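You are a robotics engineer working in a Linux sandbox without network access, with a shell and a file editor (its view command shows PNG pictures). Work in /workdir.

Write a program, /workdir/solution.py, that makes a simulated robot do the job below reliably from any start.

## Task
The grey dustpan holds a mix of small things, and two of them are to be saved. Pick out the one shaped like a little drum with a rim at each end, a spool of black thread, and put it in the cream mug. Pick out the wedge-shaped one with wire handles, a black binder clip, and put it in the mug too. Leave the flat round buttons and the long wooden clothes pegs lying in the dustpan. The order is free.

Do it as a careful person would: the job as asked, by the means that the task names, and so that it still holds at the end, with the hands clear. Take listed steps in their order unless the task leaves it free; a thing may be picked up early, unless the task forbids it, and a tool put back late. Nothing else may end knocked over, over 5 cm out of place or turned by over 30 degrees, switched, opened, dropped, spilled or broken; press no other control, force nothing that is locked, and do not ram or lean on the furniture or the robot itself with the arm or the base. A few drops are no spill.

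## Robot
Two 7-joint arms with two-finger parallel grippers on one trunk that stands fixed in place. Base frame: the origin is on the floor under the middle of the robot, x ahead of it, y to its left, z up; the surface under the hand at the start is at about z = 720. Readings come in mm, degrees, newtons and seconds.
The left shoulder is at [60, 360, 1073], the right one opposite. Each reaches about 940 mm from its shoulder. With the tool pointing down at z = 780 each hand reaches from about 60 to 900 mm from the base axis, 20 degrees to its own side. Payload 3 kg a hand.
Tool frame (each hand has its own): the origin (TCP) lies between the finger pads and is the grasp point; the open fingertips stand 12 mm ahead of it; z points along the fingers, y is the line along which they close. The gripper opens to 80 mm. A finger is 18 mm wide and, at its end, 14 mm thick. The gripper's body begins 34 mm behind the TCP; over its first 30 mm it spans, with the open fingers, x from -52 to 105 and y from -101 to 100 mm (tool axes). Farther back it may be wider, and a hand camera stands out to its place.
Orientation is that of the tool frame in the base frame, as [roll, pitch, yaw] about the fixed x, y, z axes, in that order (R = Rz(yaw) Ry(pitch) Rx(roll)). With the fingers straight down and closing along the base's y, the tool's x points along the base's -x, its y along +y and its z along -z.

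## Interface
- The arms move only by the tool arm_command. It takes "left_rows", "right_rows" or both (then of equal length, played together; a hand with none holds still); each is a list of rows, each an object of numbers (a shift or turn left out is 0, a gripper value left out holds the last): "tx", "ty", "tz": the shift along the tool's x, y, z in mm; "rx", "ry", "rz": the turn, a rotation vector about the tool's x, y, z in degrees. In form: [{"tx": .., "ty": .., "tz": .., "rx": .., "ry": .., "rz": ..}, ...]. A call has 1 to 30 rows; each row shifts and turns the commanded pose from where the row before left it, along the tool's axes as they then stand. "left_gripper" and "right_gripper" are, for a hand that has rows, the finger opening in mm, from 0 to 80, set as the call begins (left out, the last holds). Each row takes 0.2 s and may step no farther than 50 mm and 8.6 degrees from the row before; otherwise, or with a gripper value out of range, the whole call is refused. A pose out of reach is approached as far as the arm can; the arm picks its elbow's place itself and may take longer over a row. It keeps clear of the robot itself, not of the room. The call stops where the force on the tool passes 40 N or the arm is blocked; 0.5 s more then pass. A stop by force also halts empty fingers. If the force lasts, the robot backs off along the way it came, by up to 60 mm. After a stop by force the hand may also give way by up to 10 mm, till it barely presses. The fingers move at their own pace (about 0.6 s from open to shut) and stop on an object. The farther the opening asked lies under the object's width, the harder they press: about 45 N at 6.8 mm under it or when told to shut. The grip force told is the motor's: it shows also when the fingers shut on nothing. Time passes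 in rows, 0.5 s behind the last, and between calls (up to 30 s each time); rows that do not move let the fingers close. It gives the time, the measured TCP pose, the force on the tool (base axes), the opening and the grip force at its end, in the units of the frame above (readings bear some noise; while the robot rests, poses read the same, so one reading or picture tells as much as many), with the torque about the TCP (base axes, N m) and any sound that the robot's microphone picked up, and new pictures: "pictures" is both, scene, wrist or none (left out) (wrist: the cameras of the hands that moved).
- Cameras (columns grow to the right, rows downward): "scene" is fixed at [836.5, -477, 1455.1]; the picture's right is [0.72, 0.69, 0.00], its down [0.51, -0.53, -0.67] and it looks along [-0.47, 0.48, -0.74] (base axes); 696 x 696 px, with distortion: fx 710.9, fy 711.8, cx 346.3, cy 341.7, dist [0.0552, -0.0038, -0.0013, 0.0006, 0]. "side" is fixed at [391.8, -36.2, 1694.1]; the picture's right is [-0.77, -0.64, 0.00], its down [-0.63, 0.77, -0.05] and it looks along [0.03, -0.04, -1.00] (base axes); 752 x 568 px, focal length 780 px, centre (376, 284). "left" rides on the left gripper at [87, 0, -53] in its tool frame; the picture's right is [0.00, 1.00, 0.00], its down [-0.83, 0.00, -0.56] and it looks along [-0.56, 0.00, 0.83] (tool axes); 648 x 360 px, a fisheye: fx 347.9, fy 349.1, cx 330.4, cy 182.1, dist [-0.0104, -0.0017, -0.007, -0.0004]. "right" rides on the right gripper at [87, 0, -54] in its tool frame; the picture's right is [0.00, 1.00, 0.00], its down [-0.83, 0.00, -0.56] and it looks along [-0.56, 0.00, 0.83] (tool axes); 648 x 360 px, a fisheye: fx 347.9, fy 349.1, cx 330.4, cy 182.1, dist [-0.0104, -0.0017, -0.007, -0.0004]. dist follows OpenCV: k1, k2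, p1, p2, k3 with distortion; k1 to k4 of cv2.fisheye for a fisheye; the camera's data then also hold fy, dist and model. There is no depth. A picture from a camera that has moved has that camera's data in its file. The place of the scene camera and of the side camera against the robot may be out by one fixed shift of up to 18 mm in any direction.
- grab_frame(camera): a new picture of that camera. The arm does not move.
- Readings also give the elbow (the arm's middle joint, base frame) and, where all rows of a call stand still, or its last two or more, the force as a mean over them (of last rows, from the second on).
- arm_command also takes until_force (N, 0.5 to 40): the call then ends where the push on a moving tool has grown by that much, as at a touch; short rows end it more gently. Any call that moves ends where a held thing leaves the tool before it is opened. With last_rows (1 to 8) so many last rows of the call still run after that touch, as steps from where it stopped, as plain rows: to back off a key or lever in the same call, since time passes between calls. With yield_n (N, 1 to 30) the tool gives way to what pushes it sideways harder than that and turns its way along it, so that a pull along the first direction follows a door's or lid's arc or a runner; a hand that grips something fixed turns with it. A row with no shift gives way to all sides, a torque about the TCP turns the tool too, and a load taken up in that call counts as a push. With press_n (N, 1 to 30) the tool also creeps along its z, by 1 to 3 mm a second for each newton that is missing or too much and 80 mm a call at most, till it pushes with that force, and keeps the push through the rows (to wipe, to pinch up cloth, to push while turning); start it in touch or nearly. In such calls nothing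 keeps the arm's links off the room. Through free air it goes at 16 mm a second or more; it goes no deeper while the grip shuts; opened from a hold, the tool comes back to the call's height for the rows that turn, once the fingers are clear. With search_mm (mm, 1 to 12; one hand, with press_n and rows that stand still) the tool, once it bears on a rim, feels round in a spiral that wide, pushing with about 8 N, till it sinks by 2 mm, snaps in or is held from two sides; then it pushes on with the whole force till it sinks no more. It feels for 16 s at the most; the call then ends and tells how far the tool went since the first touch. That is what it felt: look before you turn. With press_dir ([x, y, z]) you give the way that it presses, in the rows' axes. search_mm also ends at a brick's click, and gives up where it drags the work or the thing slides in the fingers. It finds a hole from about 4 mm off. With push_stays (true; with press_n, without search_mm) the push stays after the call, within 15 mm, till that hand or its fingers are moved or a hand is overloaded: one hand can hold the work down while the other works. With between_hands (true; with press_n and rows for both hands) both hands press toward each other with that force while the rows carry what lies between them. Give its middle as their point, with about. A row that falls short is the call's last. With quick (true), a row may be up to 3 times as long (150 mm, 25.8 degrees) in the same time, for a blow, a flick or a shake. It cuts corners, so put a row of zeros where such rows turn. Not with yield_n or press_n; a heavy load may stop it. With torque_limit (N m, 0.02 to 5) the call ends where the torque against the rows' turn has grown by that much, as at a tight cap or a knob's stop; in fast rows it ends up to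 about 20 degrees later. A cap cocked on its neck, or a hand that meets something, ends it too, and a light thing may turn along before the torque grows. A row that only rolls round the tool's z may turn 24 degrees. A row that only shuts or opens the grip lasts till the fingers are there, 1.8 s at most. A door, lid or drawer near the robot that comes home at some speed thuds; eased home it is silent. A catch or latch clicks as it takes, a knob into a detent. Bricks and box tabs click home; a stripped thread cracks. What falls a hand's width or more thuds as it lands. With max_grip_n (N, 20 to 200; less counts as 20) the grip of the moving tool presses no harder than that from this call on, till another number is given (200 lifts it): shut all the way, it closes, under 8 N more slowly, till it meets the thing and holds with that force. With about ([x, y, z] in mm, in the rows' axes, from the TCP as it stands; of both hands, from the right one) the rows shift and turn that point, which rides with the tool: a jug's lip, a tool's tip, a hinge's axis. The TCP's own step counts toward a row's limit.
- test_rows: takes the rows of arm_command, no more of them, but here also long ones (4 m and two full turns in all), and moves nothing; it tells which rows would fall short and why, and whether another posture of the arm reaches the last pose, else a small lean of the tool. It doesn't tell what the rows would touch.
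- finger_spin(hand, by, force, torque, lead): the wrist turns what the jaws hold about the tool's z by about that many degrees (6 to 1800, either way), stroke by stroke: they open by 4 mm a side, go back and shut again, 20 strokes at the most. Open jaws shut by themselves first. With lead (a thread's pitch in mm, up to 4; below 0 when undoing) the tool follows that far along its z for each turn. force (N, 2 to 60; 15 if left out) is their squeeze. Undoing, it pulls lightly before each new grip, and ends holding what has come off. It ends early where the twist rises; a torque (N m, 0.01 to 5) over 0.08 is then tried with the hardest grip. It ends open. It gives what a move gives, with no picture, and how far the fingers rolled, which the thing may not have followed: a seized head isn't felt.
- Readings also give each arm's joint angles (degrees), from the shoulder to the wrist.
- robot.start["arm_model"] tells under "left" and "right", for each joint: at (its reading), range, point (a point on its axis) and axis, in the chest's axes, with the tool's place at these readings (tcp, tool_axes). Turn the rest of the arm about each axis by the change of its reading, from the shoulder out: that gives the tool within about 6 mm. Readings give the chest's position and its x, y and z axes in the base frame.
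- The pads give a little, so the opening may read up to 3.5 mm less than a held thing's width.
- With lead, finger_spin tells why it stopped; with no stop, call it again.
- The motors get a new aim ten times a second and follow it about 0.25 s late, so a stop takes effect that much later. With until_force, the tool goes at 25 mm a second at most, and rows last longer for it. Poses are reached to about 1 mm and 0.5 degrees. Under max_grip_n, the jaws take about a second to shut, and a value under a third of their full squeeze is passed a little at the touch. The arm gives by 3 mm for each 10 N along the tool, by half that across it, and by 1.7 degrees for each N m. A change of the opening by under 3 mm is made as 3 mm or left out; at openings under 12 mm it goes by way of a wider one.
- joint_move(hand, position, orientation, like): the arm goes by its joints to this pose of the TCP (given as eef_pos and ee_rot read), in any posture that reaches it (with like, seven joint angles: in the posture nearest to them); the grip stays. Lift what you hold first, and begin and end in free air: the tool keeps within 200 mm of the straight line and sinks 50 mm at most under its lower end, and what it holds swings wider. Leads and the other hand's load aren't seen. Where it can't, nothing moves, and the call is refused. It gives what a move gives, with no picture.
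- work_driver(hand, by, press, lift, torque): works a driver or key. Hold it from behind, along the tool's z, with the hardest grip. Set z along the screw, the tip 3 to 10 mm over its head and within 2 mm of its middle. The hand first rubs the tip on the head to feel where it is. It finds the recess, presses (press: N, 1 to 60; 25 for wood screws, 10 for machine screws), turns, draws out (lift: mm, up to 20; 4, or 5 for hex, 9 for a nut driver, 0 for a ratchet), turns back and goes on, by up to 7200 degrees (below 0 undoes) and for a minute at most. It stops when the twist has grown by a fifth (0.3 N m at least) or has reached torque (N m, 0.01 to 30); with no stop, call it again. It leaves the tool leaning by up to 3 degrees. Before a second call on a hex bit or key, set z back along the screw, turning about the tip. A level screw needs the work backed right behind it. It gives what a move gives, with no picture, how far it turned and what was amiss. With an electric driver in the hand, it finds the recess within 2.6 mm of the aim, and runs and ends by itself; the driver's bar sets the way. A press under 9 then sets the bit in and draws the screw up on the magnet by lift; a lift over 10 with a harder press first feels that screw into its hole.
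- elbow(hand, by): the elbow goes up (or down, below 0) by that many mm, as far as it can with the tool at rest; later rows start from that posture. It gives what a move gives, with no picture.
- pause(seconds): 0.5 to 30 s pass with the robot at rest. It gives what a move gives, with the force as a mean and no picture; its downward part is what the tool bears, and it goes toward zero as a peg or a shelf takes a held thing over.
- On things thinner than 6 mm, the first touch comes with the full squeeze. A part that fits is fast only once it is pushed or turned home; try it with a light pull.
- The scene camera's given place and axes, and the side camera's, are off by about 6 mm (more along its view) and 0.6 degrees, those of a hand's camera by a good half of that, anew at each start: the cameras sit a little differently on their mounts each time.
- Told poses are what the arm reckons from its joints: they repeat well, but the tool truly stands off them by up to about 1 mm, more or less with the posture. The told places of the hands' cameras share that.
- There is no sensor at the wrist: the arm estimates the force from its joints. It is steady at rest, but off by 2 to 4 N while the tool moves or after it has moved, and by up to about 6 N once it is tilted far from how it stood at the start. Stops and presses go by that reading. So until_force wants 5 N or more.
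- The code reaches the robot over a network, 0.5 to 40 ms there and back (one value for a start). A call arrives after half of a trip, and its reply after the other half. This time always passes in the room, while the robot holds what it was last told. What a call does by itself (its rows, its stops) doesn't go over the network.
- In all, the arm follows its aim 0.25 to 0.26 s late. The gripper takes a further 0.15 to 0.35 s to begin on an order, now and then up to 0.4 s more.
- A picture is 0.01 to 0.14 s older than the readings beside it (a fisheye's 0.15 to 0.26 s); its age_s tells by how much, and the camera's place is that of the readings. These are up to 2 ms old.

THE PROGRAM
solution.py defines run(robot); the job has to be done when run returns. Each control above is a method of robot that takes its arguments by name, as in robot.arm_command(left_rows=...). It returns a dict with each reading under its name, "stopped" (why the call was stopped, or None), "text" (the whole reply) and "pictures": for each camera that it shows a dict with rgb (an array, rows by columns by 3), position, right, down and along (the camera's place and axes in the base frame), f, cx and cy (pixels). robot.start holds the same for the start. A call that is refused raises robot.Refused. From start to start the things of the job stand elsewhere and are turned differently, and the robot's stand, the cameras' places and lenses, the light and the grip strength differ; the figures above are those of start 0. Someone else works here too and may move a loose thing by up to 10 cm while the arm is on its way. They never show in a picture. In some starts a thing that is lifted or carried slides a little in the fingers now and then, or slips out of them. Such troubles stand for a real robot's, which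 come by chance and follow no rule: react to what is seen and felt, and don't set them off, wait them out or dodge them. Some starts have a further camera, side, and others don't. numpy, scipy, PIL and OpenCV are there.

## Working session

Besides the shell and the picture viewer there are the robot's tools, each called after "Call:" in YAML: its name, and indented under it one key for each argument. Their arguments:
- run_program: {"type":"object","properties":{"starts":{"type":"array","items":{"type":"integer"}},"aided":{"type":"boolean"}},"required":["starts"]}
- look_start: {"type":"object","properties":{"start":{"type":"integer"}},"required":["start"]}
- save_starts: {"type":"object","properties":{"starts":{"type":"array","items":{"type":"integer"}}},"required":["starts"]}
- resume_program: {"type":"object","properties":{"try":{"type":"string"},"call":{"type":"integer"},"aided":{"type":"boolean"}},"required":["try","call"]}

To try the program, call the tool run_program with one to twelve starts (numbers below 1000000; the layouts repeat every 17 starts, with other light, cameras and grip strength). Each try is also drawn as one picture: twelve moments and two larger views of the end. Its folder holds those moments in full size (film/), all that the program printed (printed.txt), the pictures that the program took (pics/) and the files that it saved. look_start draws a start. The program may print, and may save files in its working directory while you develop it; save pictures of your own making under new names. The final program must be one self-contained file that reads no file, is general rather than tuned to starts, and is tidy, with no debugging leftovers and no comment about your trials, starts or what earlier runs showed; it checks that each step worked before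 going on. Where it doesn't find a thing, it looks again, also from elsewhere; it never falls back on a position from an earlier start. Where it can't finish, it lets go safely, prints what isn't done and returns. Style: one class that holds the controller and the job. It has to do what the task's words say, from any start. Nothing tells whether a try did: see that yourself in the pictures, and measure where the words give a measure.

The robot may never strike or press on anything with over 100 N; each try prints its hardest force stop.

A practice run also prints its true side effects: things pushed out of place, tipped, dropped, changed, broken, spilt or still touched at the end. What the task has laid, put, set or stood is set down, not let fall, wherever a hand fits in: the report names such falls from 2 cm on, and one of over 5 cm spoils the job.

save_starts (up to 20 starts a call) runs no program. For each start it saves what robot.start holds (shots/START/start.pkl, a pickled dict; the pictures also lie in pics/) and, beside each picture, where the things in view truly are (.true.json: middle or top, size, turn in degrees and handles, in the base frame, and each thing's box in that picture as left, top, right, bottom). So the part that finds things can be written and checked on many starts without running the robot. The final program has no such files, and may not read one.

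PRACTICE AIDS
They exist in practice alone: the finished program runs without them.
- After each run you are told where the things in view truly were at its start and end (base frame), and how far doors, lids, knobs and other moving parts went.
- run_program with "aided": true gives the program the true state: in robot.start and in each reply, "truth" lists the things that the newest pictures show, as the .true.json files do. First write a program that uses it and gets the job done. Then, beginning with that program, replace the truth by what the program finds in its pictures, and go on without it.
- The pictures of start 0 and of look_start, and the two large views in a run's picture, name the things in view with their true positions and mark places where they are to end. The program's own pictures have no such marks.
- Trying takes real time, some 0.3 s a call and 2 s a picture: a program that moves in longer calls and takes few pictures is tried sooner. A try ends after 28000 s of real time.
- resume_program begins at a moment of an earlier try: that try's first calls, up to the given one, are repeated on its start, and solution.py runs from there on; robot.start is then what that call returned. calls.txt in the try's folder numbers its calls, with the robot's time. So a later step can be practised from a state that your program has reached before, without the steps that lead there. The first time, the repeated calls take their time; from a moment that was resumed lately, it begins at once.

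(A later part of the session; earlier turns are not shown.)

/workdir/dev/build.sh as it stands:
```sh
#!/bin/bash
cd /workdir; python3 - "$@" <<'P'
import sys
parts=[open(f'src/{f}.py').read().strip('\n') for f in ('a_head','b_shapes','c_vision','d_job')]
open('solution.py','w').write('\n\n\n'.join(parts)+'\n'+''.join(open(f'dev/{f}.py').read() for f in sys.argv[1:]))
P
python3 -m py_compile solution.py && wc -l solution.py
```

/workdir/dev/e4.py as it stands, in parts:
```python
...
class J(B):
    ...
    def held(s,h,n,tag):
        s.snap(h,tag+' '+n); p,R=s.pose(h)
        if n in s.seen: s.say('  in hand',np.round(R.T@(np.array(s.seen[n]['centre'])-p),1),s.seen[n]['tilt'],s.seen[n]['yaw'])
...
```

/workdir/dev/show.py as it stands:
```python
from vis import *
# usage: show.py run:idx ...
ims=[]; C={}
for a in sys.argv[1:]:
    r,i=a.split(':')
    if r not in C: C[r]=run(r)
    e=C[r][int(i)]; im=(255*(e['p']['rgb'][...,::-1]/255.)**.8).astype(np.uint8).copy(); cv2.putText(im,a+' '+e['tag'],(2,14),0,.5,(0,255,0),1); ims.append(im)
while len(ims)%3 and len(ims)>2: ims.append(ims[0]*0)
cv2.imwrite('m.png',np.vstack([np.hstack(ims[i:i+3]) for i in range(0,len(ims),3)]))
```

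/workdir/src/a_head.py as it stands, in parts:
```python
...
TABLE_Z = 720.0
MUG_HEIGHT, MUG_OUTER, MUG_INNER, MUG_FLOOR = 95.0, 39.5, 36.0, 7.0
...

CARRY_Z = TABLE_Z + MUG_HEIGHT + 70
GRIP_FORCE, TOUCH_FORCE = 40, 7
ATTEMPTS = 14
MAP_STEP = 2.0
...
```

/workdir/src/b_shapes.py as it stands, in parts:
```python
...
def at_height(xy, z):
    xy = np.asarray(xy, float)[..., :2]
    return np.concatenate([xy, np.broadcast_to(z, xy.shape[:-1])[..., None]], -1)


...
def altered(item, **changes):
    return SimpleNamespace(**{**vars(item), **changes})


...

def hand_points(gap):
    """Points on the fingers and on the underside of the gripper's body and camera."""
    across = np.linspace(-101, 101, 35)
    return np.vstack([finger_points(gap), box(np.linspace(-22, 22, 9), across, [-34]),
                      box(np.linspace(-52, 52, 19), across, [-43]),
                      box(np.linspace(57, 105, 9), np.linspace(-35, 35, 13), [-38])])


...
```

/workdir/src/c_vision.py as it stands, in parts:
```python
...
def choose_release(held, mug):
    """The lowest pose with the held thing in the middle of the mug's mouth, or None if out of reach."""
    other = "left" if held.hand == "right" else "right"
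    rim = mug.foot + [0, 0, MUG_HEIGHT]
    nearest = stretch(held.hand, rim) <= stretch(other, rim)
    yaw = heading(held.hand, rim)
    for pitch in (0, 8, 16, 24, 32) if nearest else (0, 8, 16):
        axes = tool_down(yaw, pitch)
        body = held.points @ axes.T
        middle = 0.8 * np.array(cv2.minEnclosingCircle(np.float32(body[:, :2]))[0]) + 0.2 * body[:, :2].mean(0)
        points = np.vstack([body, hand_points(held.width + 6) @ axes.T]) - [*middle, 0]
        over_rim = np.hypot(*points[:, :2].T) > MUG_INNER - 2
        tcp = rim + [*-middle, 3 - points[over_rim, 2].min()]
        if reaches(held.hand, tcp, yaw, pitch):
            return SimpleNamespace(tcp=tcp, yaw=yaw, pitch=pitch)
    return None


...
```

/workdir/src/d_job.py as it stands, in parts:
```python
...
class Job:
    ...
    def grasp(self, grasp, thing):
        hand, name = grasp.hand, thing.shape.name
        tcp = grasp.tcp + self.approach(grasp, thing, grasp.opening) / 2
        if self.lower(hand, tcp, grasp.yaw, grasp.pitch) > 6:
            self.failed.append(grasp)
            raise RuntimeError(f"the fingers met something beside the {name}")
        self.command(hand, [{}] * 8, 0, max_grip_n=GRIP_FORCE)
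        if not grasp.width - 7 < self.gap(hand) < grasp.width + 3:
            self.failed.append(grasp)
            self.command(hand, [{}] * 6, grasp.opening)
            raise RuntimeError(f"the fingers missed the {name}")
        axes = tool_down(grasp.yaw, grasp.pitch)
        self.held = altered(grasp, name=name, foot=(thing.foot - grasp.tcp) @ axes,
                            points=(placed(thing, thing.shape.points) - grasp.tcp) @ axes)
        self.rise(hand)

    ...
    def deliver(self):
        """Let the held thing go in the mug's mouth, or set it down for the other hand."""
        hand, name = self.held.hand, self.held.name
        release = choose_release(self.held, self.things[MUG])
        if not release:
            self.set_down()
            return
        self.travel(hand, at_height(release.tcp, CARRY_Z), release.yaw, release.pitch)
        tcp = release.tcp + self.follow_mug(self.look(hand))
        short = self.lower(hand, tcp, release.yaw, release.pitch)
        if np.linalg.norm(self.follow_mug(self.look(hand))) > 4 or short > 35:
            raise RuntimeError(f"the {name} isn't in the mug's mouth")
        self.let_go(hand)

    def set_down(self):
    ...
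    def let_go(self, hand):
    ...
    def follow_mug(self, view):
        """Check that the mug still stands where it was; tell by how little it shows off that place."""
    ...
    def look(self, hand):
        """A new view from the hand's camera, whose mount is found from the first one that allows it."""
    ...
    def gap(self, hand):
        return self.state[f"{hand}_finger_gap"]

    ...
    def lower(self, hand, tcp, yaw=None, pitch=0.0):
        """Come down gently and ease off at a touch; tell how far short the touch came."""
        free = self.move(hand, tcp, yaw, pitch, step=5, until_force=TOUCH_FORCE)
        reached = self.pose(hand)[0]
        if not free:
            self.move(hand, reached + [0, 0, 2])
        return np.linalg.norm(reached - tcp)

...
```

View /workdir/dev/m.png

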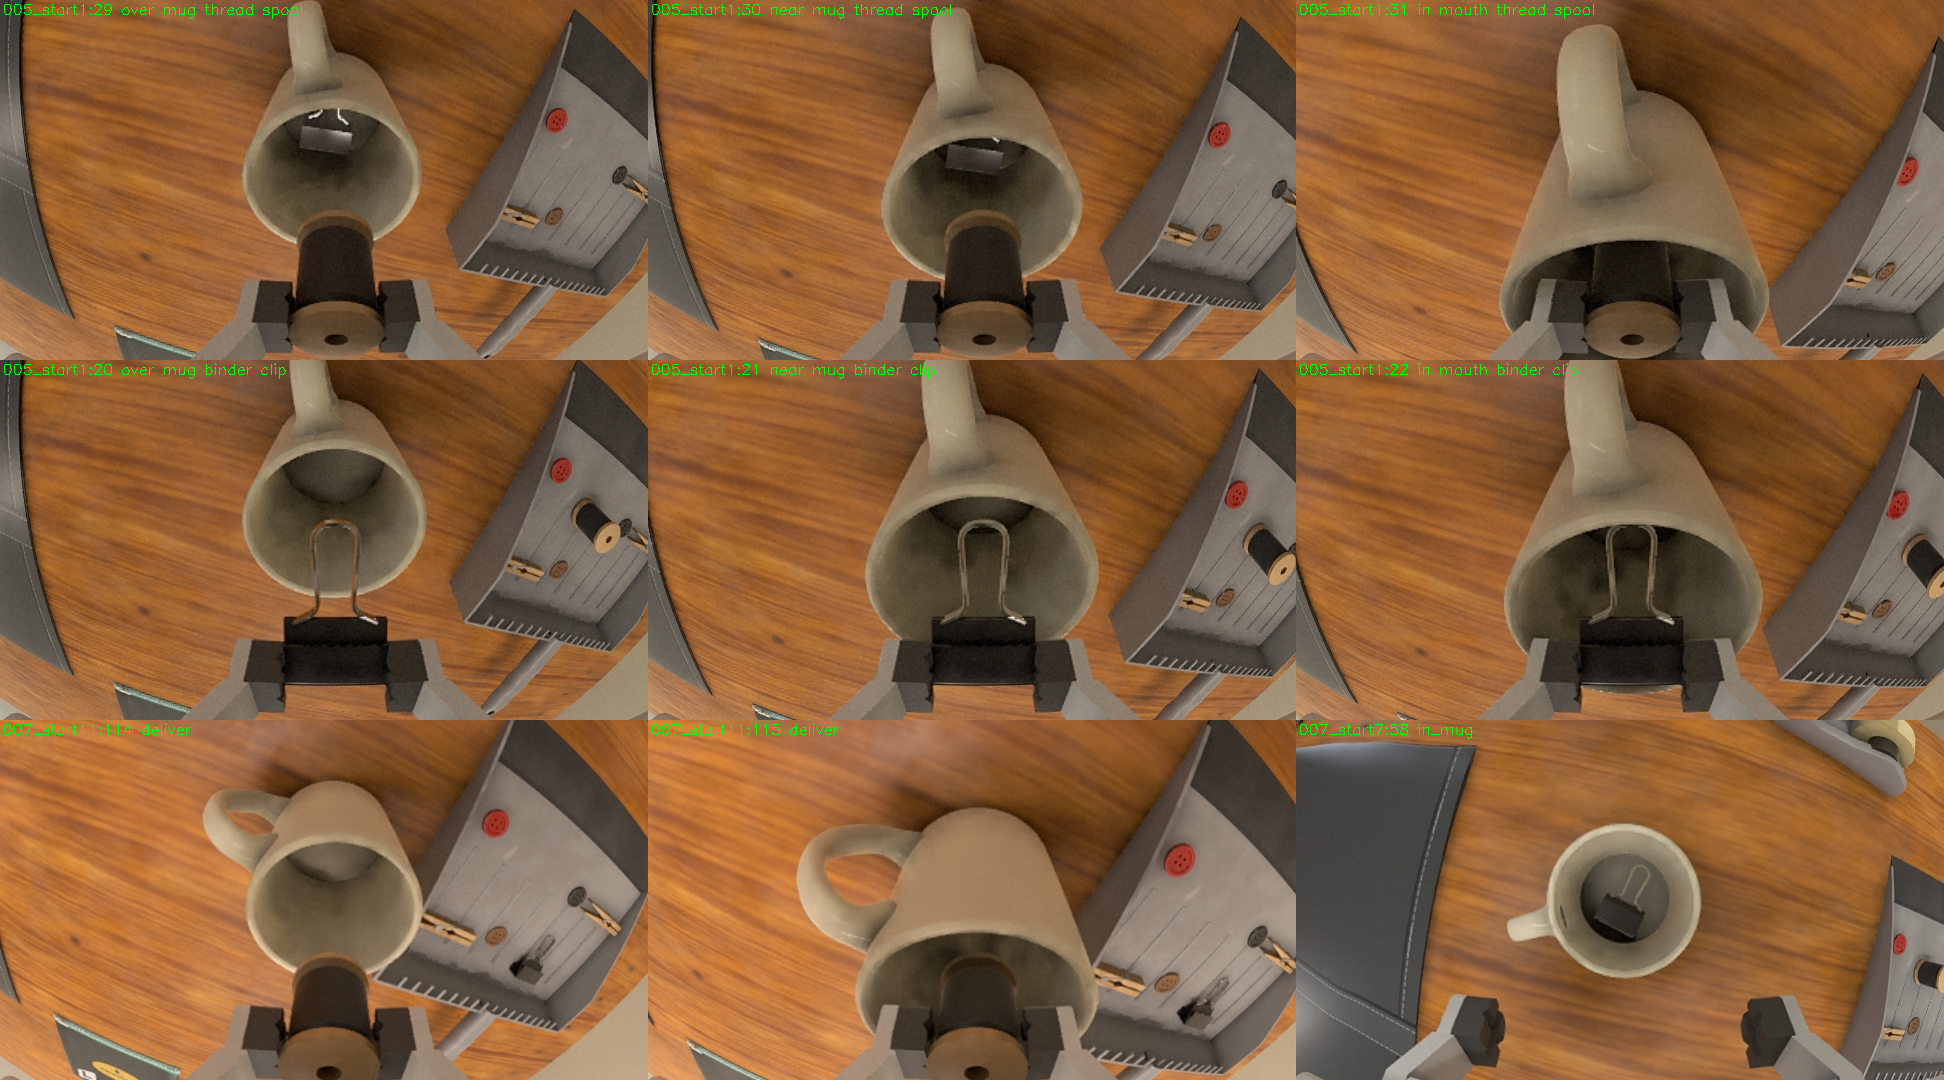

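```bash
cd /workdir && python3 - <<'P'
import re
p='src/d_job.py'; s=open(p).read()
s=s.replace('''        short = self.lower(hand, tcp, release.yaw, release.pitch)
        if np.linalg.norm(self.follow_mug(self.look(hand))) > 4 or short > 35:
            raise RuntimeError(f"the {name} isn't in the mug's mouth")
        self.let_go(hand)
''','''        short = self.lower(hand, at_height(tcp, max(tcp[2], RIM_VIEW_Z)), release.yaw, release.pitch)
        if np.linalg.norm(self.follow_mug(self.look(hand))) > 4 or short > 12:
            raise RuntimeError(f"the {name} isn't in the mug's mouth")
        if tcp[2] < RIM_VIEW_Z - 3:
            self.lower(hand, tcp, release.yaw, release.pitch)
        self.let_go(hand)
''')
s=s.replace('''self.held = altered(grasp, name=name, foot=''','''self.held = altered(grasp, name=name, width=self.gap(hand), foot=''')
s=s.replace('''        self.held = altered(grasp, name=name, width=self.gap(hand), foot=(thing.foot - grasp.tcp) @ axes,
                            points=''','''        self.held = altered(grasp, name=name, width=self.gap(hand), foot=(thing.foot - grasp.tcp) @ axes,
                            points=''')
open(p,'w').write(s)
p='src/a_head.py'; s=open(p).read()
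s=s.replace("CARRY_Z = TABLE_Z + MUG_HEIGHT + 70\n","CARRY_Z = TABLE_Z + MUG_HEIGHT + 70\nRIM_VIEW_Z = TABLE_Z + MUG_HEIGHT + 16\n")
open(p,'w').write(s)
p='src/c_vision.py'; s=open(p).read()
s=s.replace("hand_points(held.width + 6)","hand_points(held.width + 7)")
open(p,'w').write(s)
p='src/b_shapes.py'; s=open(p).read()
s=s.replace("\n\n\n\n\ndef hand_points","\n\n\ndef hand_points")
open(p,'w').write(s)
P
dev/build.sh log_job
```

```text
988 solution.py
```

Call:
run_program:
  starts: [12,13,14,15]
  aided: true

```text
start 12: the program ran to its end; ended at 840 s after 335 calls; force stops 0; side effects: none; picture: runs/008_start12/film.png
truly, at the start (base frame, mm): thread spool middle [590.0, 10.0, 745.0], turned 90.0 degrees; mug middle [679.0, -245.0, 767.0], turned 53.0 degrees; binder clip middle [650.0, 90.0, 732.0], turned 90.0 degrees; marker pen middle [400.0, -340.0, 729.0], turned 102.0 degrees; tape dispenser middle [390.0, -150.0, 756.0], turned 82.0 degrees; button middle [570.0, -40.0, 726.0], turned 90.0 degrees; clothes peg middle [660.0, -30.0, 728.0], turned 90.0 degrees; clothes peg middle [580.0, 131.0, 729.0], turned 90.0 degrees; button middle [580.0, 80.0, 726.0], turned 90.0 degrees; button middle [650.0, 30.0, 725.0], turned 90.0 degrees
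truly, at the end (base frame, mm): thread spool middle [606.0, 20.0, 745.0], turned 72.0 degrees; mug middle [678.0, -245.0, 767.0], turned 53.0 degrees; binder clip middle [662.0, -259.0, 735.0], turned 98.0 degrees; marker pen middle [400.0, -340.0, 729.0], turned 102.0 degrees; tape dispenser middle [390.0, -150.0, 756.0], turned 82.0 degrees
truly, parts that move: M pouch zip slider slides from 191 (shut) to 0 (open) mm: 0 at the start, 0 to 0 on the way, 0 at the end; M pouch zip pull turns from 0 (shut) to 175 (open) degrees: -0 at the start, -0 to -0 on the way, -0 at the end; L pouch zip slider slides from 191 (shut) to 0 (open) mm: 0 at the start, 0 to 0 on the way, 0 at the end; L pouch zip pull turns from 0 (shut) to 175 (open) degrees: -0 at the start, -0 to -0 on the way, -0 at the end
Trying again: the binder clip seems to have moved.
Trying again: the mug has moved.
Trying again: the fingers missed the spool.
Trying again: the fingers missed the spool.
Trying again: the fingers missed the spool.
Trying again: the fingers missed the spool.
Trying again: the fingers missed the spool.
Trying again: the fingers missed the spool.
Trying again: the fingers missed the spool.
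Trying again: the fingers missed the spool.
Trying again: the fingers missed the spool.
Trying again: the fingers missed the spool.
Trying again: the fingers missed the spool.
Trying again: the fingers missed the spool.
Trying again: the fingers missed the spool.
Trying again: the fingers missed the spool.
Not done: the spool has not been seen in the mug.
time 840 pictures 109 cpu 95

start 13: the program ran to its end; ended at 1025 s after 437 calls; force stops 0; side effects: none; picture: runs/008_start13/film.png
truly, at the start (base frame, mm): thread spool middle [590.0, 110.0, 745.0], turned 90.0 degrees; mug middle [738.0, -144.0, 767.0], turned -58.0 degrees; binder clip middle [650.0, 190.0, 732.0], turned 90.0 degrees; clothes peg middle [580.0, 231.0, 729.0], turned 90.0 degrees; button middle [580.0, 180.0, 726.0], turned 90.0 degrees; dustpan middle [658.0, 150.0, 752.0], turned -180.0 degrees; button middle [650.0, 130.0, 725.0], turned 90.0 degrees; clothes peg middle [660.0, 70.0, 728.0], turned 90.0 degrees; marker pen middle [400.0, -240.0, 729.0], turned 102.0 degrees; button middle [570.0, 60.0, 726.0], turned 90.0 degrees
truly, at the end (base frame, mm): thread spool middle [623.0, 83.0, 745.0], turned 82.0 degrees; mug middle [738.0, -144.0, 767.0], turned -58.0 degrees; binder clip middle [574.0, -82.0, 728.0], turned -61.0 degrees; marker pen middle [400.0, -240.0, 729.0], turned 102.0 degrees; clothes peg middle [580.0, 231.0, 729.0], turned 90.0 degrees
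truly, parts that move: M pouch zip pull turns from 0 (shut) to 175 (open) degrees: -0 at the start, -0 to -0 on the way, -0 at the end; M pouch zip slider slides from 191 (shut) to 0 (open) mm: 0 at the start, 0 to 0 on the way, 0 at the end; L pouch zip pull turns from 0 (shut) to 175 (open) degrees: -0 at the start, -0 to -0 on the way, -0 at the end; L pouch zip slider slides from 191 (shut) to 0 (open) mm: 0 at the start, 0 to 0 on the way, 0 at the end
Trying again: the mug has moved.
Trying again: the mug has moved.
Trying again: the mug has moved.
Trying again: the mug has moved.
Trying again: the mug has moved.
Trying again: the mug has moved.
Trying again: the mug has moved.
Trying again: the mug has moved.
Trying again: the mug has moved.
Trying again: the mug has moved.
Trying again: the mug has moved.
Trying again: the mug has moved.
Trying again: the mug has moved.
Trying again: the fingers missed the spool.
Trying again: the fingers missed the spool.
Trying again: the fingers missed the spool.
Trying again: the fingers missed the spool.
Trying again: the fingers missed the spool.
Trying again: the fingers missed the spool.
Trying again: the fingers missed the spool.
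Trying again: the fingers missed the spool.
Trying again: the fingers missed the spool.
Trying again: the fingers missed the spool.
Trying again: the fingers missed the spool.
Trying again: the fingers missed the spool.
Trying again: the fingers missed the spool.
Trying again: the fingers missed the spool.
Not done: the binder clip has not been seen in the mug.
Not done: the spool has not been seen in the mug.
time 1025 pictures 152 cpu 108

start 14: the program ran to its end; ended at 733 s after 293 calls; force stops 0; side effects: none; picture: runs/008_start14/film.png
truly, at the start (base frame, mm): thread spool middle [590.0, 110.0, 745.0], turned 90.0 degrees; mug middle [605.0, -155.0, 767.0], turned 102.0 degrees; binder clip middle [650.0, 190.0, 732.0], turned 90.0 degrees; clothes peg middle [580.0, 231.0, 729.0], turned 90.0 degrees; button middle [580.0, 180.0, 726.0], turned 90.0 degrees; marker pen middle [400.0, -240.0, 729.0], turned 102.0 degrees; tape dispenser middle [390.0, -50.0, 756.0], turned 82.0 degrees; dustpan middle [658.0, 150.0, 752.0], turned 180.0 degrees; button middle [570.0, 60.0, 726.0], turned 90.0 degrees; button middle [650.0, 130.0, 725.0], turned 90.0 degrees; clothes peg middle [660.0, 70.0, 728.0], turned 90.0 degrees
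truly, at the end (base frame, mm): thread spool middle [619.0, 116.0, 745.0], turned 109.0 degrees; mug middle [605.0, -155.0, 767.0], turned 102.0 degrees; binder clip middle [611.0, -173.0, 735.0], turned 59.0 degrees; marker pen middle [400.0, -240.0, 729.0], turned 102.0 degrees; clothes peg middle [580.0, 231.0, 729.0], turned 90.0 degrees
truly, parts that move: M pouch zip pull turns from 0 (shut) to 175 (open) degrees: -0 at the start, -0 to -0 on the way, -0 at the end; M pouch zip slider slides from 191 (shut) to 0 (open) mm: 0 at the start, 0 to 0 on the way, 0 at the end; L pouch zip pull turns from 0 (shut) to 175 (open) degrees: -0 at the start, -0 to -0 on the way, -0 at the end; L pouch zip slider slides from 191 (shut) to 0 (open) mm: 0 at the start, 0 to 0 on the way, 0 at the end
Trying again: the fingers missed the spool.
Trying again: the fingers missed the spool.
Trying again: the fingers missed the spool.
Trying again: the fingers missed the spool.
Trying again: the fingers missed the spool.
Trying again: the fingers missed the spool.
Trying again: the fingers missed the spool.
Trying again: the fingers missed the spool.
Trying again: the fingers missed the spool.
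Trying again: the fingers missed the spool.
Trying again: the fingers missed the spool.
Trying again: the fingers missed the spool.
Trying again: the fingers missed the spool.
Trying again: the fingers missed the spool.
Not done: the spool has not been seen in the mug.
time 733 pictures 93 cpu 67

start 15: the program ran to its end; ended at 1150 s after 394 calls; force stops 0; side effects: none; picture: runs/008_start15/film.png
truly, at the start (base frame, mm): thread spool middle [590.0, 10.0, 745.0], turned 90.0 degrees; mug middle [738.0, -180.0, 767.0], turned 30.0 degrees; binder clip middle [650.0, 90.0, 732.0], turned 90.0 degrees; clothes peg middle [580.0, 131.0, 729.0], turned 90.0 degrees; button middle [580.0, 80.0, 726.0], turned 90.0 degrees; dustpan middle [658.0, 50.0, 752.0], turned -180.0 degrees; button middle [650.0, 30.0, 725.0], turned 90.0 degrees; clothes peg middle [660.0, -30.0, 728.0], turned 90.0 degrees; marker pen middle [400.0, -340.0, 729.0], turned 102.0 degrees; button middle [570.0, -40.0, 726.0], turned 90.0 degrees; tape dispenser middle [390.0, -150.0, 756.0], turned 82.0 degrees
truly, at the end (base frame, mm): thread spool middle [716.0, -182.0, 751.0], turned 98.0 degrees; mug middle [738.0, -180.0, 767.0], turned 30.0 degrees; binder clip middle [665.0, 134.0, 732.0], turned 93.0 degrees; marker pen middle [400.0, -340.0, 729.0], turned 102.0 degrees; tape dispenser middle [390.0, -150.0, 756.0], turned 82.0 degrees
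truly, parts that move: M pouch zip pull turns from 0 (shut) to 175 (open) degrees: -0 at the start, -0 to -0 on the way, -0 at the end; M pouch zip slider slides from 191 (shut) to 0 (open) mm: 0 at the start, 0 to 0 on the way, 0 at the end; L pouch zip pull turns from 0 (shut) to 175 (open) degrees: -0 at the start, -0 to -0 on the way, -0 at the end; L pouch zip slider slides from 191 (shut) to 0 (open) mm: 0 at the start, 0 to 0 on the way, 0 at the end
Trying again: the binder clip seems to have moved.
Trying again: there is no room for the fingers at the binder clip.
Trying again: there is no room for the fingers at the binder clip.
Trying again: there is no room for the fingers at the binder clip.
Trying again: the binder clip isn't where it seemed to be.
Trying again: the binder clip isn't where it seemed to be.
Trying again: the fingers missed the spool.
Trying again: the fingers missed the spool.
Trying again: the fingers missed the spool.
Trying again: the fingers missed the spool.
Trying again: the fingers missed the spool.
Trying again: the fingers missed the spool.
Trying again: the fingers missed the spool.
Trying again: the fingers missed the spool.
Trying again: the fingers missed the spool.
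Trying again: the fingers missed the spool.
The spool and the binder clip are in the mug.
time 1150 pictures 145 cpu 316
```

```bash
cd /workdir/runs && grep -h -A8 "GRASP" 008_start12/log.txt | grep -E "GRASP|grip|confirm" | cut -c1-220 | head -40; echo; grep -h "grip 0" 008_start1[345]/log.txt | cut -c1-60 | tr '\n' ';'
```

```text
43.9 GRASP {'hand': 'right', 'tcp': [665.1, 89.5, 738.0], 'yaw': 0.2, 'pitch': 0, 'width': 32, 'opening': 46, 'cost': 0.6}
52.9   confirm view 7 binder clip0 [664.1  89.5 723.5] yaw 0 score 0.62 -> NONE 0.12 (0.1s)
143.3 GRASP {'hand': 'right', 'tcp': [640.3, 116.7, 737.0], 'yaw': 0.1, 'pitch': 0, 'width': 13, 'opening': 27, 'cost': 6.6}
152.4   confirm view 19 binder clip0 [666.3 116.7 723.5] yaw 0 score 0.57 -> binder clip0 [665.2 117.4 723.5] yaw 1 score 0.54 (0.1s)
157.9 grip 0 13.1 44.4
204.3 GRASP {'hand': 'right', 'tcp': [589.5, 9.6, 756.5], 'yaw': 45.0, 'pitch': 0, 'width': 28, 'opening': 42, 'cost': 0.2}
212.7   confirm view 30 spool0 [589.5   9.6 723.5] yaw 0 score 0.75 -> spool0 [589.9   9.7 723.5] yaw 0 score 0.73 (0.0s)
218.6 grip 0 16.6 43.9
220.7 grip 42 41.6 0.1
251.6 GRASP {'hand': 'right', 'tcp': [589.7, 9.8, 756.5], 'yaw': 75.0, 'pitch': 0, 'width': 28, 'opening': 42, 'cost': 0.2}
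260.9   confirm view 36 spool0 [589.7   9.8 723.5] yaw 0 score 0.75 -> spool0 [590.4   9.9 723.5] yaw 0 score 0.76 (0.0s)
266.5 grip 0 16.6 43.0
268.4 grip 42 41.6 0.1
298.8 GRASP {'hand': 'right', 'tcp': [591.8, 9.3, 756.5], 'yaw': 15.0, 'pitch': 0, 'width': 28, 'opening': 42, 'cost': 0.4}
306.4   confirm view 42 spool0 [591.8   9.3 723.5] yaw 0 score 0.75 -> spool0 [592.5   9.6 723.5] yaw 0 score 0.72 (0.0s)
311.9 grip 0 16.6 43.9
314.0 grip 42 41.9 0.1
344.3 GRASP {'hand': 'right', 'tcp': [593.0, 2.8, 756.5], 'yaw': 105.0, 'pitch': 0, 'width': 28, 'opening': 42, 'cost': 0.5}
354.1   confirm view 48 spool0 [593.    2.8 723.5] yaw 0 score 0.75 -> spool0 [594.1   2.2 723.5] yaw 0 score 0.73 (0.0s)
359.6 grip 0 16.6 44.0
361.7 grip 42 41.6 0.0
392.5 GRASP {'hand': 'right', 'tcp': [592.2, 2.3, 756.5], 'yaw': -15.0, 'pitch': 0, 'width': 28, 'opening': 42, 'cost': 0.7}
399.4   confirm view 54 spool0 [592.2   2.3 723.5] yaw 0 score 0.75 -> spool0 [592.4   3.1 723.5] yaw 0 score 0.73 (0.0s)
405.1 grip 0 16.6 43.7
407.0 grip 42 41.6 0.0
437.7 GRASP {'hand': 'right', 'tcp': [594.1, 7.8, 756.5], 'yaw': 135.0, 'pitch': 0, 'width': 28, 'opening': 42, 'cost': 0.8}
448.3   confirm view 60 spool0 [594.1   7.8 723.5] yaw 0 score 0.75 -> spool0 [595.2   7.7 723.5] yaw 0 score 0.78 (0.0s)
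453.9 grip 0 16.6 43.8
456.1 grip 42 41.6 0.0
487.2 GRASP {'hand': 'right', 'tcp': [597.5, 12.1, 756.5], 'yaw': 45.0, 'pitch': 0, 'width': 28, 'opening': 42, 'cost': 8.2}
495.7   confirm view 66 spool0 [597.5  12.1 723.5] yaw 0 score 0.75 -> spool0 [597.9  11.9 723.5] yaw 0 score 0.74 (0.0s)
501.3 grip 0 16.6 44.1
503.4 grip 42 41.6 0.0
533.9 GRASP {'hand': 'right', 'tcp': [596.1, 13.9, 756.5], 'yaw': -15.0, 'pitch': 0, 'width': 28, 'opening': 42, 'cost': 0.7}
540.8   confirm view 72 spool0 [596.1  13.9 723.5] yaw 0 score 0.75 -> spool0 [596.3  14.3 723.5] yaw 0 score 0.71 (0.0s)
546.6 grip 0 16.6 44.3
548.7 grip 42 41.6 0.1
579.3 GRASP {'hand': 'right', 'tcp': [597.9, 18.8, 756.5], 'yaw': 75.0, 'pitch': 0, 'width': 28, 'opening': 42, 'cost': 0.2}
588.6   confirm view 78 spool0 [597.9  18.8 723.5] yaw 0 score 0.75 -> spool0 [598.5  18.5 723.5] yaw 0 score 0.74 (0.0s)
594.3 grip 0 16.6 43.7

62.4 grip 0 31.5 29.2;134.5 grip 0 31.2 29.3;397.8 grip 0 16.5 28.6;445.5 grip 0 16.5 29.1;491.8 grip 0 16.5 28.9;539.8 grip 0 16.8 29.4;588.3 grip 0 16.8 29.3;634.6 grip 0 16.8 28.5;684.0 grip 0 16.8 28.9;729.3 grip 0 16.8 29.0;778.1 grip 0 16.8 28.9;824.7 grip 0 16.8 29.3;873.2 grip 0 16.8 29.3;921.9 grip 0 16.8 28.7;968.1 grip 0 16.5 28.9;1015.7 grip 0 16.5 28.5;62.5 grip 0 31.3 36.5;109.5 grip 0 16.7 35.8;156.8 grip 0 16.7 36.0;205.3 grip 0 16.7 36.2;252.3 grip 0 16.7 36.3;298.2 grip 0 16.7 36.1;345.7 grip 0 16.7 36.5;392.3 grip 0 16.7 35.4;440.6 grip 0 16.7 35.7;487.2 grip 0 16.7 36.4;535.0 grip 0 16.7 36.4;583.9 grip 0 16.7 35.7;629.5 grip 0 16.7 35.9;676.9 grip 0 16.7 35.8;724.2 grip 0 16.7 36.3;656.4 grip 0 16.5 40.8;704.1 grip 0 16.5 41.0;750.8 grip 0 16.5 40.9;796.7 grip 0 16.7 41.1;844.8 grip 0 16.7 40.8;889.8 grip 0 16.7 40.5;936.9 grip 0 16.5 41.0;984.0 grip 0 16.5 40.9;1031.7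 grip 0 16.7 40.7;1079.2 grip 0 16.7 40.4;1125.4 grip 0 23.6 41.5;
```

```bash
cd /workdir/runs && sed -n 1,75p 008_start13/log.txt | cut -c1-200
```

```text
2.8 right move [ 430. -470. 1050.] 0 0.0 err 0.5 0.1 gap 80.0 F [0.8, 3.4, 0.0]  
4.9 left move [599.1 121.6 967.4] 24 -14 err 0.4 0.3 gap 80.0 F [0.3, 2.0, -0.3]  
4.9   camera_mount [ 88.15271623  -0.20514246 -51.74475382] (0.2s)
8.7 left move [621.6 180.9 967.4] -66 -14 err 1.3 0.4 gap 80.0 F [0.3, 1.4, 0.6]  
8.7   identify dustpan views [0, 1] half 165 -> dustpan0 [593.  149.5 720. ] yaw -0 score 0.82 (1.6s)
8.7   identify mug views [0, 1] half 165 -> None (1.3s)
8.7   identify spool views [0, 1] half 165 -> spool0 [589.  109.  723.5] yaw 0 score 0.67 (1.8s)
8.7   identify spool views [0, 1] half 18 -> None (0.2s)
8.7   identify binder clip views [0, 1] half 165 -> binder clip0 [664.3 189.3 723.5] yaw -1 score 0.52 (8.9s)
25.7 left move [ 430.  470. 1050.] 0 0.0 err 1.2 0.2 gap 80.0 F [1.1, 0.4, 0.1]  
28.6 right move [ 599.1 -121.6  967.4] -24 -14 err 0.8 0.5 gap 80.0 F [-1.1, 0.3, -2.2]  
28.6   camera_mount [ 87.19447422  -0.52715226 -54.81235277] (0.2s)
32.4 right move [ 621.6 -180.9  967.4] 66 -14 err 1.1 0.5 gap 80.0 F [0.1, 2.4, 1.4]  
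32.4   identify mug views [2, 3] half 165 -> mug0 [ 728.4 -130.1  720. ] yaw 302 score 0.72 (1.3s)
36.8 right move [ 430. -470. 1050.] 0 0.0 err 1.1 0.4 gap 80.0 F [0.6, 1.9, -1.2]  
40.5 left move [664.3 189.3 885. ] -96 0.0 err 1.3 0.2 gap 80.0 F [-0.3, -0.3, 0.0]  
43.9 left move [664.3 189.3 885. ] -16 0.0 err 0.6 0.2 gap 80.0 F [1.6, 0.4, 0.5]  
47.3 left move [664.3 189.3 885. ] 64 0.0 err 0.5 0.3 gap 80.0 F [0.1, 0.8, 0.0]  
47.3   identify spool views [4, 5, 6] half 18 -> None (0.2s)
47.3   identify binder clip views [4, 5, 6] half 25 -> binder clip0 [664.8 190.1 723.5] yaw -0 score 0.61 (1.3s)
47.3 GRASP {'hand': 'left', 'tcp': [665.8, 190.1, 738.0], 'yaw': -0.2, 'pitch': 0, 'width': 32, 'opening': 46, 'cost': 0.4}
51.5 left move [665.8 190.1 885. ] 0 0 err 0.3 0.4 gap 46.0 F [0.2, -0.2, -0.1]  
56.9 left move [665.8 190.1 783. ] 0 0 err 1.3 0.6 gap 46.0 F [0.3, 0.5, 0.7]  
56.9   confirm view 7 binder clip0 [664.8 190.1 723.5] yaw -0 score 0.61 -> binder clip0 [662.7 191.1 723.5] yaw 2 score 0.36 (0.1s)
59.9 left move [664.8 190.6 738. ] 0 0 err 0.7 0.4 gap 46.0 F [1.3, 1.6, 0.1]  
62.4 grip 0 31.5 29.2
65.1 left move [664.9 191.2 885. ] None 0.0 err 0.4 0.0 gap 31.5 F [0.5, 0.9, 0.4]  
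65.1   choose_release None (0.0s)
68.3 left move [455.3  -4.5 967.4] 6 -14 err 0.7 0.4 gap 31.5 F [-0.7, 1.2, -0.4]  
71.8 left move [495.5  44.7 967.4] -84 -14 err 1.0 0.5 gap 31.5 F [-0.5, -0.1, 0.7]  
71.8   free_spot [ 550. -100.] (0.0s)
74.4 left move [ 550.7 -100.7  885. ] -43 0 err 0.3 0.3 gap 31.5 F [0.8, 2.7, 0.8]  
82.3 left move [ 550.7 -100.7  734.5] -43 0 err 0.7 0.2 gap 31.5 F [1.3, 1.7, 2.3]  
84.2 grip 38.5 38.5 0.1
86.9 left move [ 551.3 -100.6  885. ] None 0.0 err 1.2 0.0 gap 38.5 F [0.3, 0.9, -0.7]  
91.2 left move [ 430.  470. 1050.] 0 0.0 err 0.7 0.4 gap 38.5 F [0.2, 0.4, -0.4]  
94.1 right move [508.5 -87.3 967.4] -17 -14 err 1.6 0.1 gap 80.0 F [-1.9, 2.8, 0.0]  
97.7 right move [ 538.2 -143.4  967.4] 73 -14 err 0.4 0.1 gap 80.0 F [0.7, 2.4, -1.2]  
97.7   identify spool views [10, 11] half 18 -> None (0.2s)
97.7   identify binder clip views [10, 11] half 165 -> binder clip0 [ 550.6 -103.3  720. ] yaw 317 score 0.59 (9.0s)
109.3 right move [ 550.6 -103.3  885. ] 108 0.0 err 0.3 0.3 gap 80.0 F [0.5, 0.2, 4.2]  
112.4 right move [ 550.6 -103.3  885. ] 28 0.0 err 0.2 0.4 gap 80.0 F [-1.1, 2.5, 0.6]  
115.8 right move [ 550.6 -103.3  885. ] -52 0.0 err 0.4 0.1 gap 80.0 F [-1.9, 2.0, -0.1]  
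115.8   identify spool views [12, 13, 14] half 18 -> None (0.2s)
115.8   identify binder clip views [12, 13, 14] half 25 -> binder clip0 [ 550.9 -102.4  720. ] yaw 317 score 0.64 (1.4s)
115.8 GRASP {'hand': 'right', 'tcp': [551.6, -103.1, 734.5], 'yaw': 136.8, 'pitch': 0, 'width': 32, 'opening': 46, 'cost': 0.9}
123.2 right move [ 551.6 -103.1  885. ] 137 0 err 0.8 0.2 gap 46.0 F [-0.5, 0.8, 0.0]  
128.7 right move [ 551.6 -103.1  779.5] 137 0 err 1.3 0.2 gap 46.0 F [0.3, 3.7, 1.1]  
128.7   confirm view 15 binder clip0 [ 550.9 -102.4  720. ] yaw 317 score 0.64 -> binder clip0 [ 553.  -103.2  720. ] yaw 317 score 0.71 (0.1s)
131.9 right move [ 552.6 -103.5  734.5] 137 0 err 1.2 0.3 gap 46.0 F [1.3, 4.0, 0.7]  
134.5 grip 0 31.2 29.3
137.2 right move [ 552.5 -102.3  885. ] None 0.0 err 0.7 0.0 gap 31.2 F [0.3, 2.8, -0.8]  
137.2   choose_release {'tcp': [715.1, -134.7, 830.0], 'yaw': 19.0, 'pitch': 0} (0.0s)
141.3 right move [ 715.1 -134.7  885. ] 19 0 err 0.8 0.4 gap 31.2 F [-0.6, 1.7, 0.5]  
141.3   confirm view 16 mug0 [ 728.4 -130.1  720. ] yaw 302 score 0.72 -> mug0 [ 727.1 -129.7  720. ] yaw 303 score 0.69 (0.1s)
144.7 right move [ 713.8 -134.3  831. ] 19 0 err 0.6 0.4 gap 31.2 F [0.1, 2.2, -0.1]  
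144.7   confirm view 17 mug0 [ 727.1 -129.7  720. ] yaw 303 score 0.69 -> NONE 0.30 (0.1s)
144.7   identify mug views [17] half 110 -> None (0.7s)
147.3 right move [ 714.2 -133.9  885. ] None 0.0 err 1.1 0.0 gap 31.2 F [1.5, 1.1, 0.3]  
150.0 right move [ 686.7 -110.1  967.4] -26 -14 err 0.3 0.4 gap 31.2 F [-0.4, 1.1, -0.4]  
153.6 right move [ 707.4 -170.1  967.4] 64 -14 err 0.7 0.4 gap 31.2 F [-1.7, 3.8, -2.3]  
153.6   identify mug views [18, 19] half 165 -> mug0 [ 728.  -130.1  720. ] yaw 88 score 0.71 (1.2s)
153.6   choose_release {'tcp': [714.7, -134.7, 830.0], 'yaw': 19.0, 'pitch': 0} (0.0s)
157.5 right move [ 714.7 -134.7  885. ] 19 0 err 0.3 0.3 gap 31.2 F [0.9, 1.3, 0.9]  
157.5   confirm view 20 mug0 [ 728.  -130.1  720. ] yaw 88 score 0.71 -> mug0 [ 727.5 -129.9  720. ] yaw 74 score 0.59 (0.1s)
161.0 right move [ 714.2 -134.4  831. ] 19 0 err 1.0 0.2 gap 31.2 F [-1.0, 2.1, -1.1]  
161.0   confirm view 21 mug0 [ 727.5 -129.9  720. ] yaw 74 score 0.59 -> NONE 0.24 (0.2s)
161.0   identify mug views [21] half 110 -> None (0.8s)
163.6 right move [ 714.8 -135.   885. ] None 0.0 err 0.2 0.0 gap 31.2 F [1.5, 0.4, -0.3]  
166.3 right move [ 687.1 -110.2  967.4] -26 -14 err 0.3 0.4 gap 31.2 F [-1.5, 1.8, -1.9]  
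169.9 right move [ 707.8 -170.2  967.4] 64 -14 err 1.0 0.3 gap 31.2 F [0.3, 1.8, 0.6]  
169.9   identify mug views [22, 23] half 165 -> mug0 [ 727.9 -130.   720. ] yaw 84 score 0.71 (1.3s)
169.9   choose_release {'tcp': [714.6, -134.5, 830.0], 'yaw': 19.0, 'pitch': 0} (0.0s)
174.0 right move [ 714.6 -134.5  885. ] 19 0 err 0.4 0.3 gap 31.2 F [-0.5, 1.8, 0.3]  
174.0   confirm view 24 mug0 [ 727.9 -130.   720. ] yaw 84 score 0.71 -> mug0 [ 727.6 -129.9  720. ] yaw 70 score 0.59 (0.1s)
```

```bash
cd /workdir/runs && grep -v " move " 008_start15/log.txt | cut -c1-200 | head -70
```

```text
4.5   camera_mount [ 90.1677275   -0.7541544  -54.81322174] (0.2s)
8.2   identify dustpan views [0, 1] half 165 -> dustpan0 [590.7  51.5 720. ] yaw -0 score 0.84 (1.5s)
8.2   identify mug views [0, 1] half 165 -> None (1.3s)
8.2   identify spool views [0, 1] half 165 -> spool0 [587.3   9.  723.5] yaw 0 score 0.75 (1.8s)
8.2   identify spool views [0, 1] half 18 -> None (0.2s)
8.2   identify binder clip views [0, 1] half 165 -> binder clip0 [662.8  90.3 723.5] yaw 0 score 0.53 (9.1s)
28.0   camera_mount [ 89.17926258   4.02905013 -59.90390517] (0.2s)
31.7   identify mug views [2, 3] half 165 -> mug0 [ 723.2 -190.1  720. ] yaw 27 score 0.75 (1.3s)
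31.7   identify spool views [2, 3] half 110 -> spool0 [590.7  12.  723.5] yaw 0 score 0.76 (0.9s)
43.5   identify spool views [4, 5, 6] half 18 -> None (0.2s)
43.5   identify binder clip views [4, 5, 6] half 25 -> binder clip0 [664.5  90.5 723.5] yaw -0 score 0.61 (1.4s)
43.5 GRASP {'hand': 'right', 'tcp': [665.5, 90.4, 738.0], 'yaw': -0.3, 'pitch': 0, 'width': 32, 'opening': 46, 'cost': 0.6}
52.6   confirm view 7 binder clip0 [664.5  90.5 723.5] yaw -0 score 0.61 -> NONE 0.11 (0.1s)
66.1   identify dustpan views [8, 9] half 110 -> dustpan0 [590.4  50.8 720. ] yaw -0 score 0.79 (1.4s)
66.1   identify spool views [8, 9] half 110 -> spool0 [587.2   9.9 723.5] yaw 0 score 0.73 (0.8s)
66.1   identify spool views [8, 9] half 18 -> None (0.1s)
66.1   identify binder clip views [8, 9] half 165 -> binder clip0 [677.2 134.7 723.5] yaw 3 score 0.49 (8.2s)
90.7   identify spool views [10, 11, 12] half 18 -> None (0.2s)
90.7   identify binder clip views [10, 11, 12] half 25 -> binder clip0 [679.2 134.7 723.5] yaw 3 score 0.45 (1.5s)
90.7   choose_drag None (0.8s)
104.3   identify dustpan views [13, 14] half 110 -> dustpan0 [591.   50.8 720. ] yaw -0 score 0.78 (1.4s)
104.3   identify spool views [13, 14] half 110 -> spool0 [586.8   8.2 723.5] yaw 0 score 0.66 (0.8s)
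104.3   identify spool views [13, 14] half 18 -> spool0 [586.8   8.2 723.5] yaw 0 score 0.66 (0.2s)
104.3   identify binder clip views [13, 14] half 165 -> None (8.1s)
121.7   identify dustpan views [15, 16] half 110 -> dustpan0 [591.   50.8 720. ] yaw -0 score 0.83 (1.4s)
121.7   identify spool views [15, 16] half 110 -> spool0 [587.3   8.7 723.5] yaw 0 score 0.74 (0.8s)
121.7   identify spool views [15, 16] half 18 -> None (0.2s)
121.7   identify binder clip views [15, 16] half 165 -> binder clip0 [677.1 134.5 723.5] yaw 4 score 0.46 (8.5s)
146.4   identify spool views [17, 18, 19] half 18 -> None (0.3s)
146.4   identify binder clip views [17, 18, 19] half 25 -> binder clip0 [679.4 135.  723.5] yaw 3 score 0.45 (1.5s)
146.4   choose_drag None (0.9s)
160.1   identify dustpan views [20, 21] half 110 -> dustpan0 [591.   50.9 720. ] yaw -0 score 0.77 (1.3s)
160.1   identify spool views [20, 21] half 110 -> spool0 [587.    8.5 723.5] yaw 0 score 0.67 (0.7s)
160.1   identify spool views [20, 21] half 18 -> None (0.2s)
160.1   identify binder clip views [20, 21] half 165 -> binder clip0 [677.5 134.5 723.5] yaw 3 score 0.47 (8.4s)
185.3   identify spool views [22, 23, 24] half 18 -> None (0.2s)
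185.3   identify binder clip views [22, 23, 24] half 25 -> binder clip0 [679.6 134.9 723.5] yaw 3 score 0.44 (1.4s)
185.3   choose_drag None (0.9s)
198.9   identify dustpan views [25, 26] half 110 -> dustpan0 [591.2  51.  720. ] yaw -0 score 0.78 (1.6s)
198.9   identify spool views [25, 26] half 110 -> spool0 [587.1   8.4 723.5] yaw 0 score 0.67 (0.9s)
198.9   identify spool views [25, 26] half 18 -> spool0 [587.    8.5 723.5] yaw 0 score 0.66 (0.2s)
198.9   identify binder clip views [25, 26] half 165 -> None (9.3s)
217.8   identify dustpan views [27, 28] half 110 -> dustpan0 [590.9  51.  720. ] yaw -0 score 0.83 (1.6s)
217.8   identify spool views [27, 28] half 110 -> spool0 [587.2   9.  723.5] yaw 0 score 0.75 (0.9s)
217.8   identify spool views [27, 28] half 18 -> spool0 [587.2   8.9 723.5] yaw 0 score 0.75 (0.2s)
217.8   identify binder clip views [27, 28] half 165 -> None (9.1s)
236.9   identify binder clip views [29, 30] half 165 -> None (9.0s)
256.1   identify mug views [31, 32] half 110 -> mug0 [ 723.  -189.8  720. ] yaw 172 score 0.66 (1.3s)
256.1   identify spool views [31, 32] half 110 -> spool0 [590.8  12.3 723.5] yaw 0 score 0.77 (0.7s)
256.1   identify binder clip views [31, 32] half 165 -> None (7.2s)
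274.9   identify binder clip views [33, 34] half 165 -> None (8.7s)
290.3   identify binder clip views [35, 36] half 165 -> None (8.8s)
309.8   identify binder clip views [37, 38] half 165 -> None (8.9s)
329.2   identify binder clip views [39, 40] half 165 -> None (8.6s)
347.6   identify spool views [41, 42] half 18 -> None (0.2s)
347.6   identify binder clip views [41, 42] half 165 -> binder clip0 [502.3 -61.1 721.6] yaw 270 score 0.49 (8.3s)
365.0   identify binder clip views [43, 44, 45] half 25 -> None (1.4s)
376.6   identify dustpan views [46, 47] half 110 -> dustpan0 [591.1  50.9 720. ] yaw -0 score 0.77 (1.2s)
376.6   identify spool views [46, 47] half 110 -> spool0 [587.1   8.2 723.5] yaw 0 score 0.67 (0.7s)
376.6   identify spool views [46, 47] half 18 -> None (0.2s)
376.6   identify binder clip views [46, 47] half 165 -> binder clip0 [677.4 134.4 723.5] yaw 2 score 0.48 (7.8s)
401.0   identify binder clip views [48, 49, 50] half 25 -> None (1.2s)
413.4   identify dustpan views [51, 52] half 110 -> dustpan0 [591.2  51.2 720. ] yaw -0 score 0.77 (1.3s)
413.4   identify spool views [51, 52] half 110 -> spool0 [587.2   8.6 723.5] yaw 0 score 0.66 (0.8s)
413.4   identify spool views [51, 52] half 18 -> spool0 [587.1   8.7 723.5] yaw 0 score 0.66 (0.2s)
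413.4   identify binder clip views [51, 52] half 165 -> None (8.0s)
430.6   identify dustpan views [53, 54] half 110 -> dustpan0 [591.   51.2 720. ] yaw -0 score 0.83 (1.4s)
430.6   identify spool views [53, 54] half 110 -> spool0 [587.3   9.1 723.5] yaw 0 score 0.75 (0.8s)
430.6   identify spool views [53, 54] half 18 -> spool0 [587.4   9.1 723.5] yaw 0 score 0.75 (0.2s)
430.6   identify spool views [53, 54] half 18 -> spool0 [587.3   9.1 723.5] yaw 0 score 0.75 (0.2s)
```

```bash
cd /workdir/runs && grep -E "mug_content" 008_start*/log.txt | cut -c1-200; cd ../dev && python3 show.py 008_start13:16 008_start13:17 008_start13:7 008_start15:8 008_start15:9 008_start15:10 008_start15:11 008_start15:12 008_start12:19
```

```text
008_start12/log.txt:192.8   mug_content view 26 (86, 583) (0.0s)
008_start14/log.txt:83.9   mug_content view 10 (178, 387) (0.0s)
008_start15/log.txt:633.0   mug_content view 77 (0, 204) (0.0s)
008_start15/log.txt:1145.0   mug_content view 144 (748, 883) (0.0s)
```

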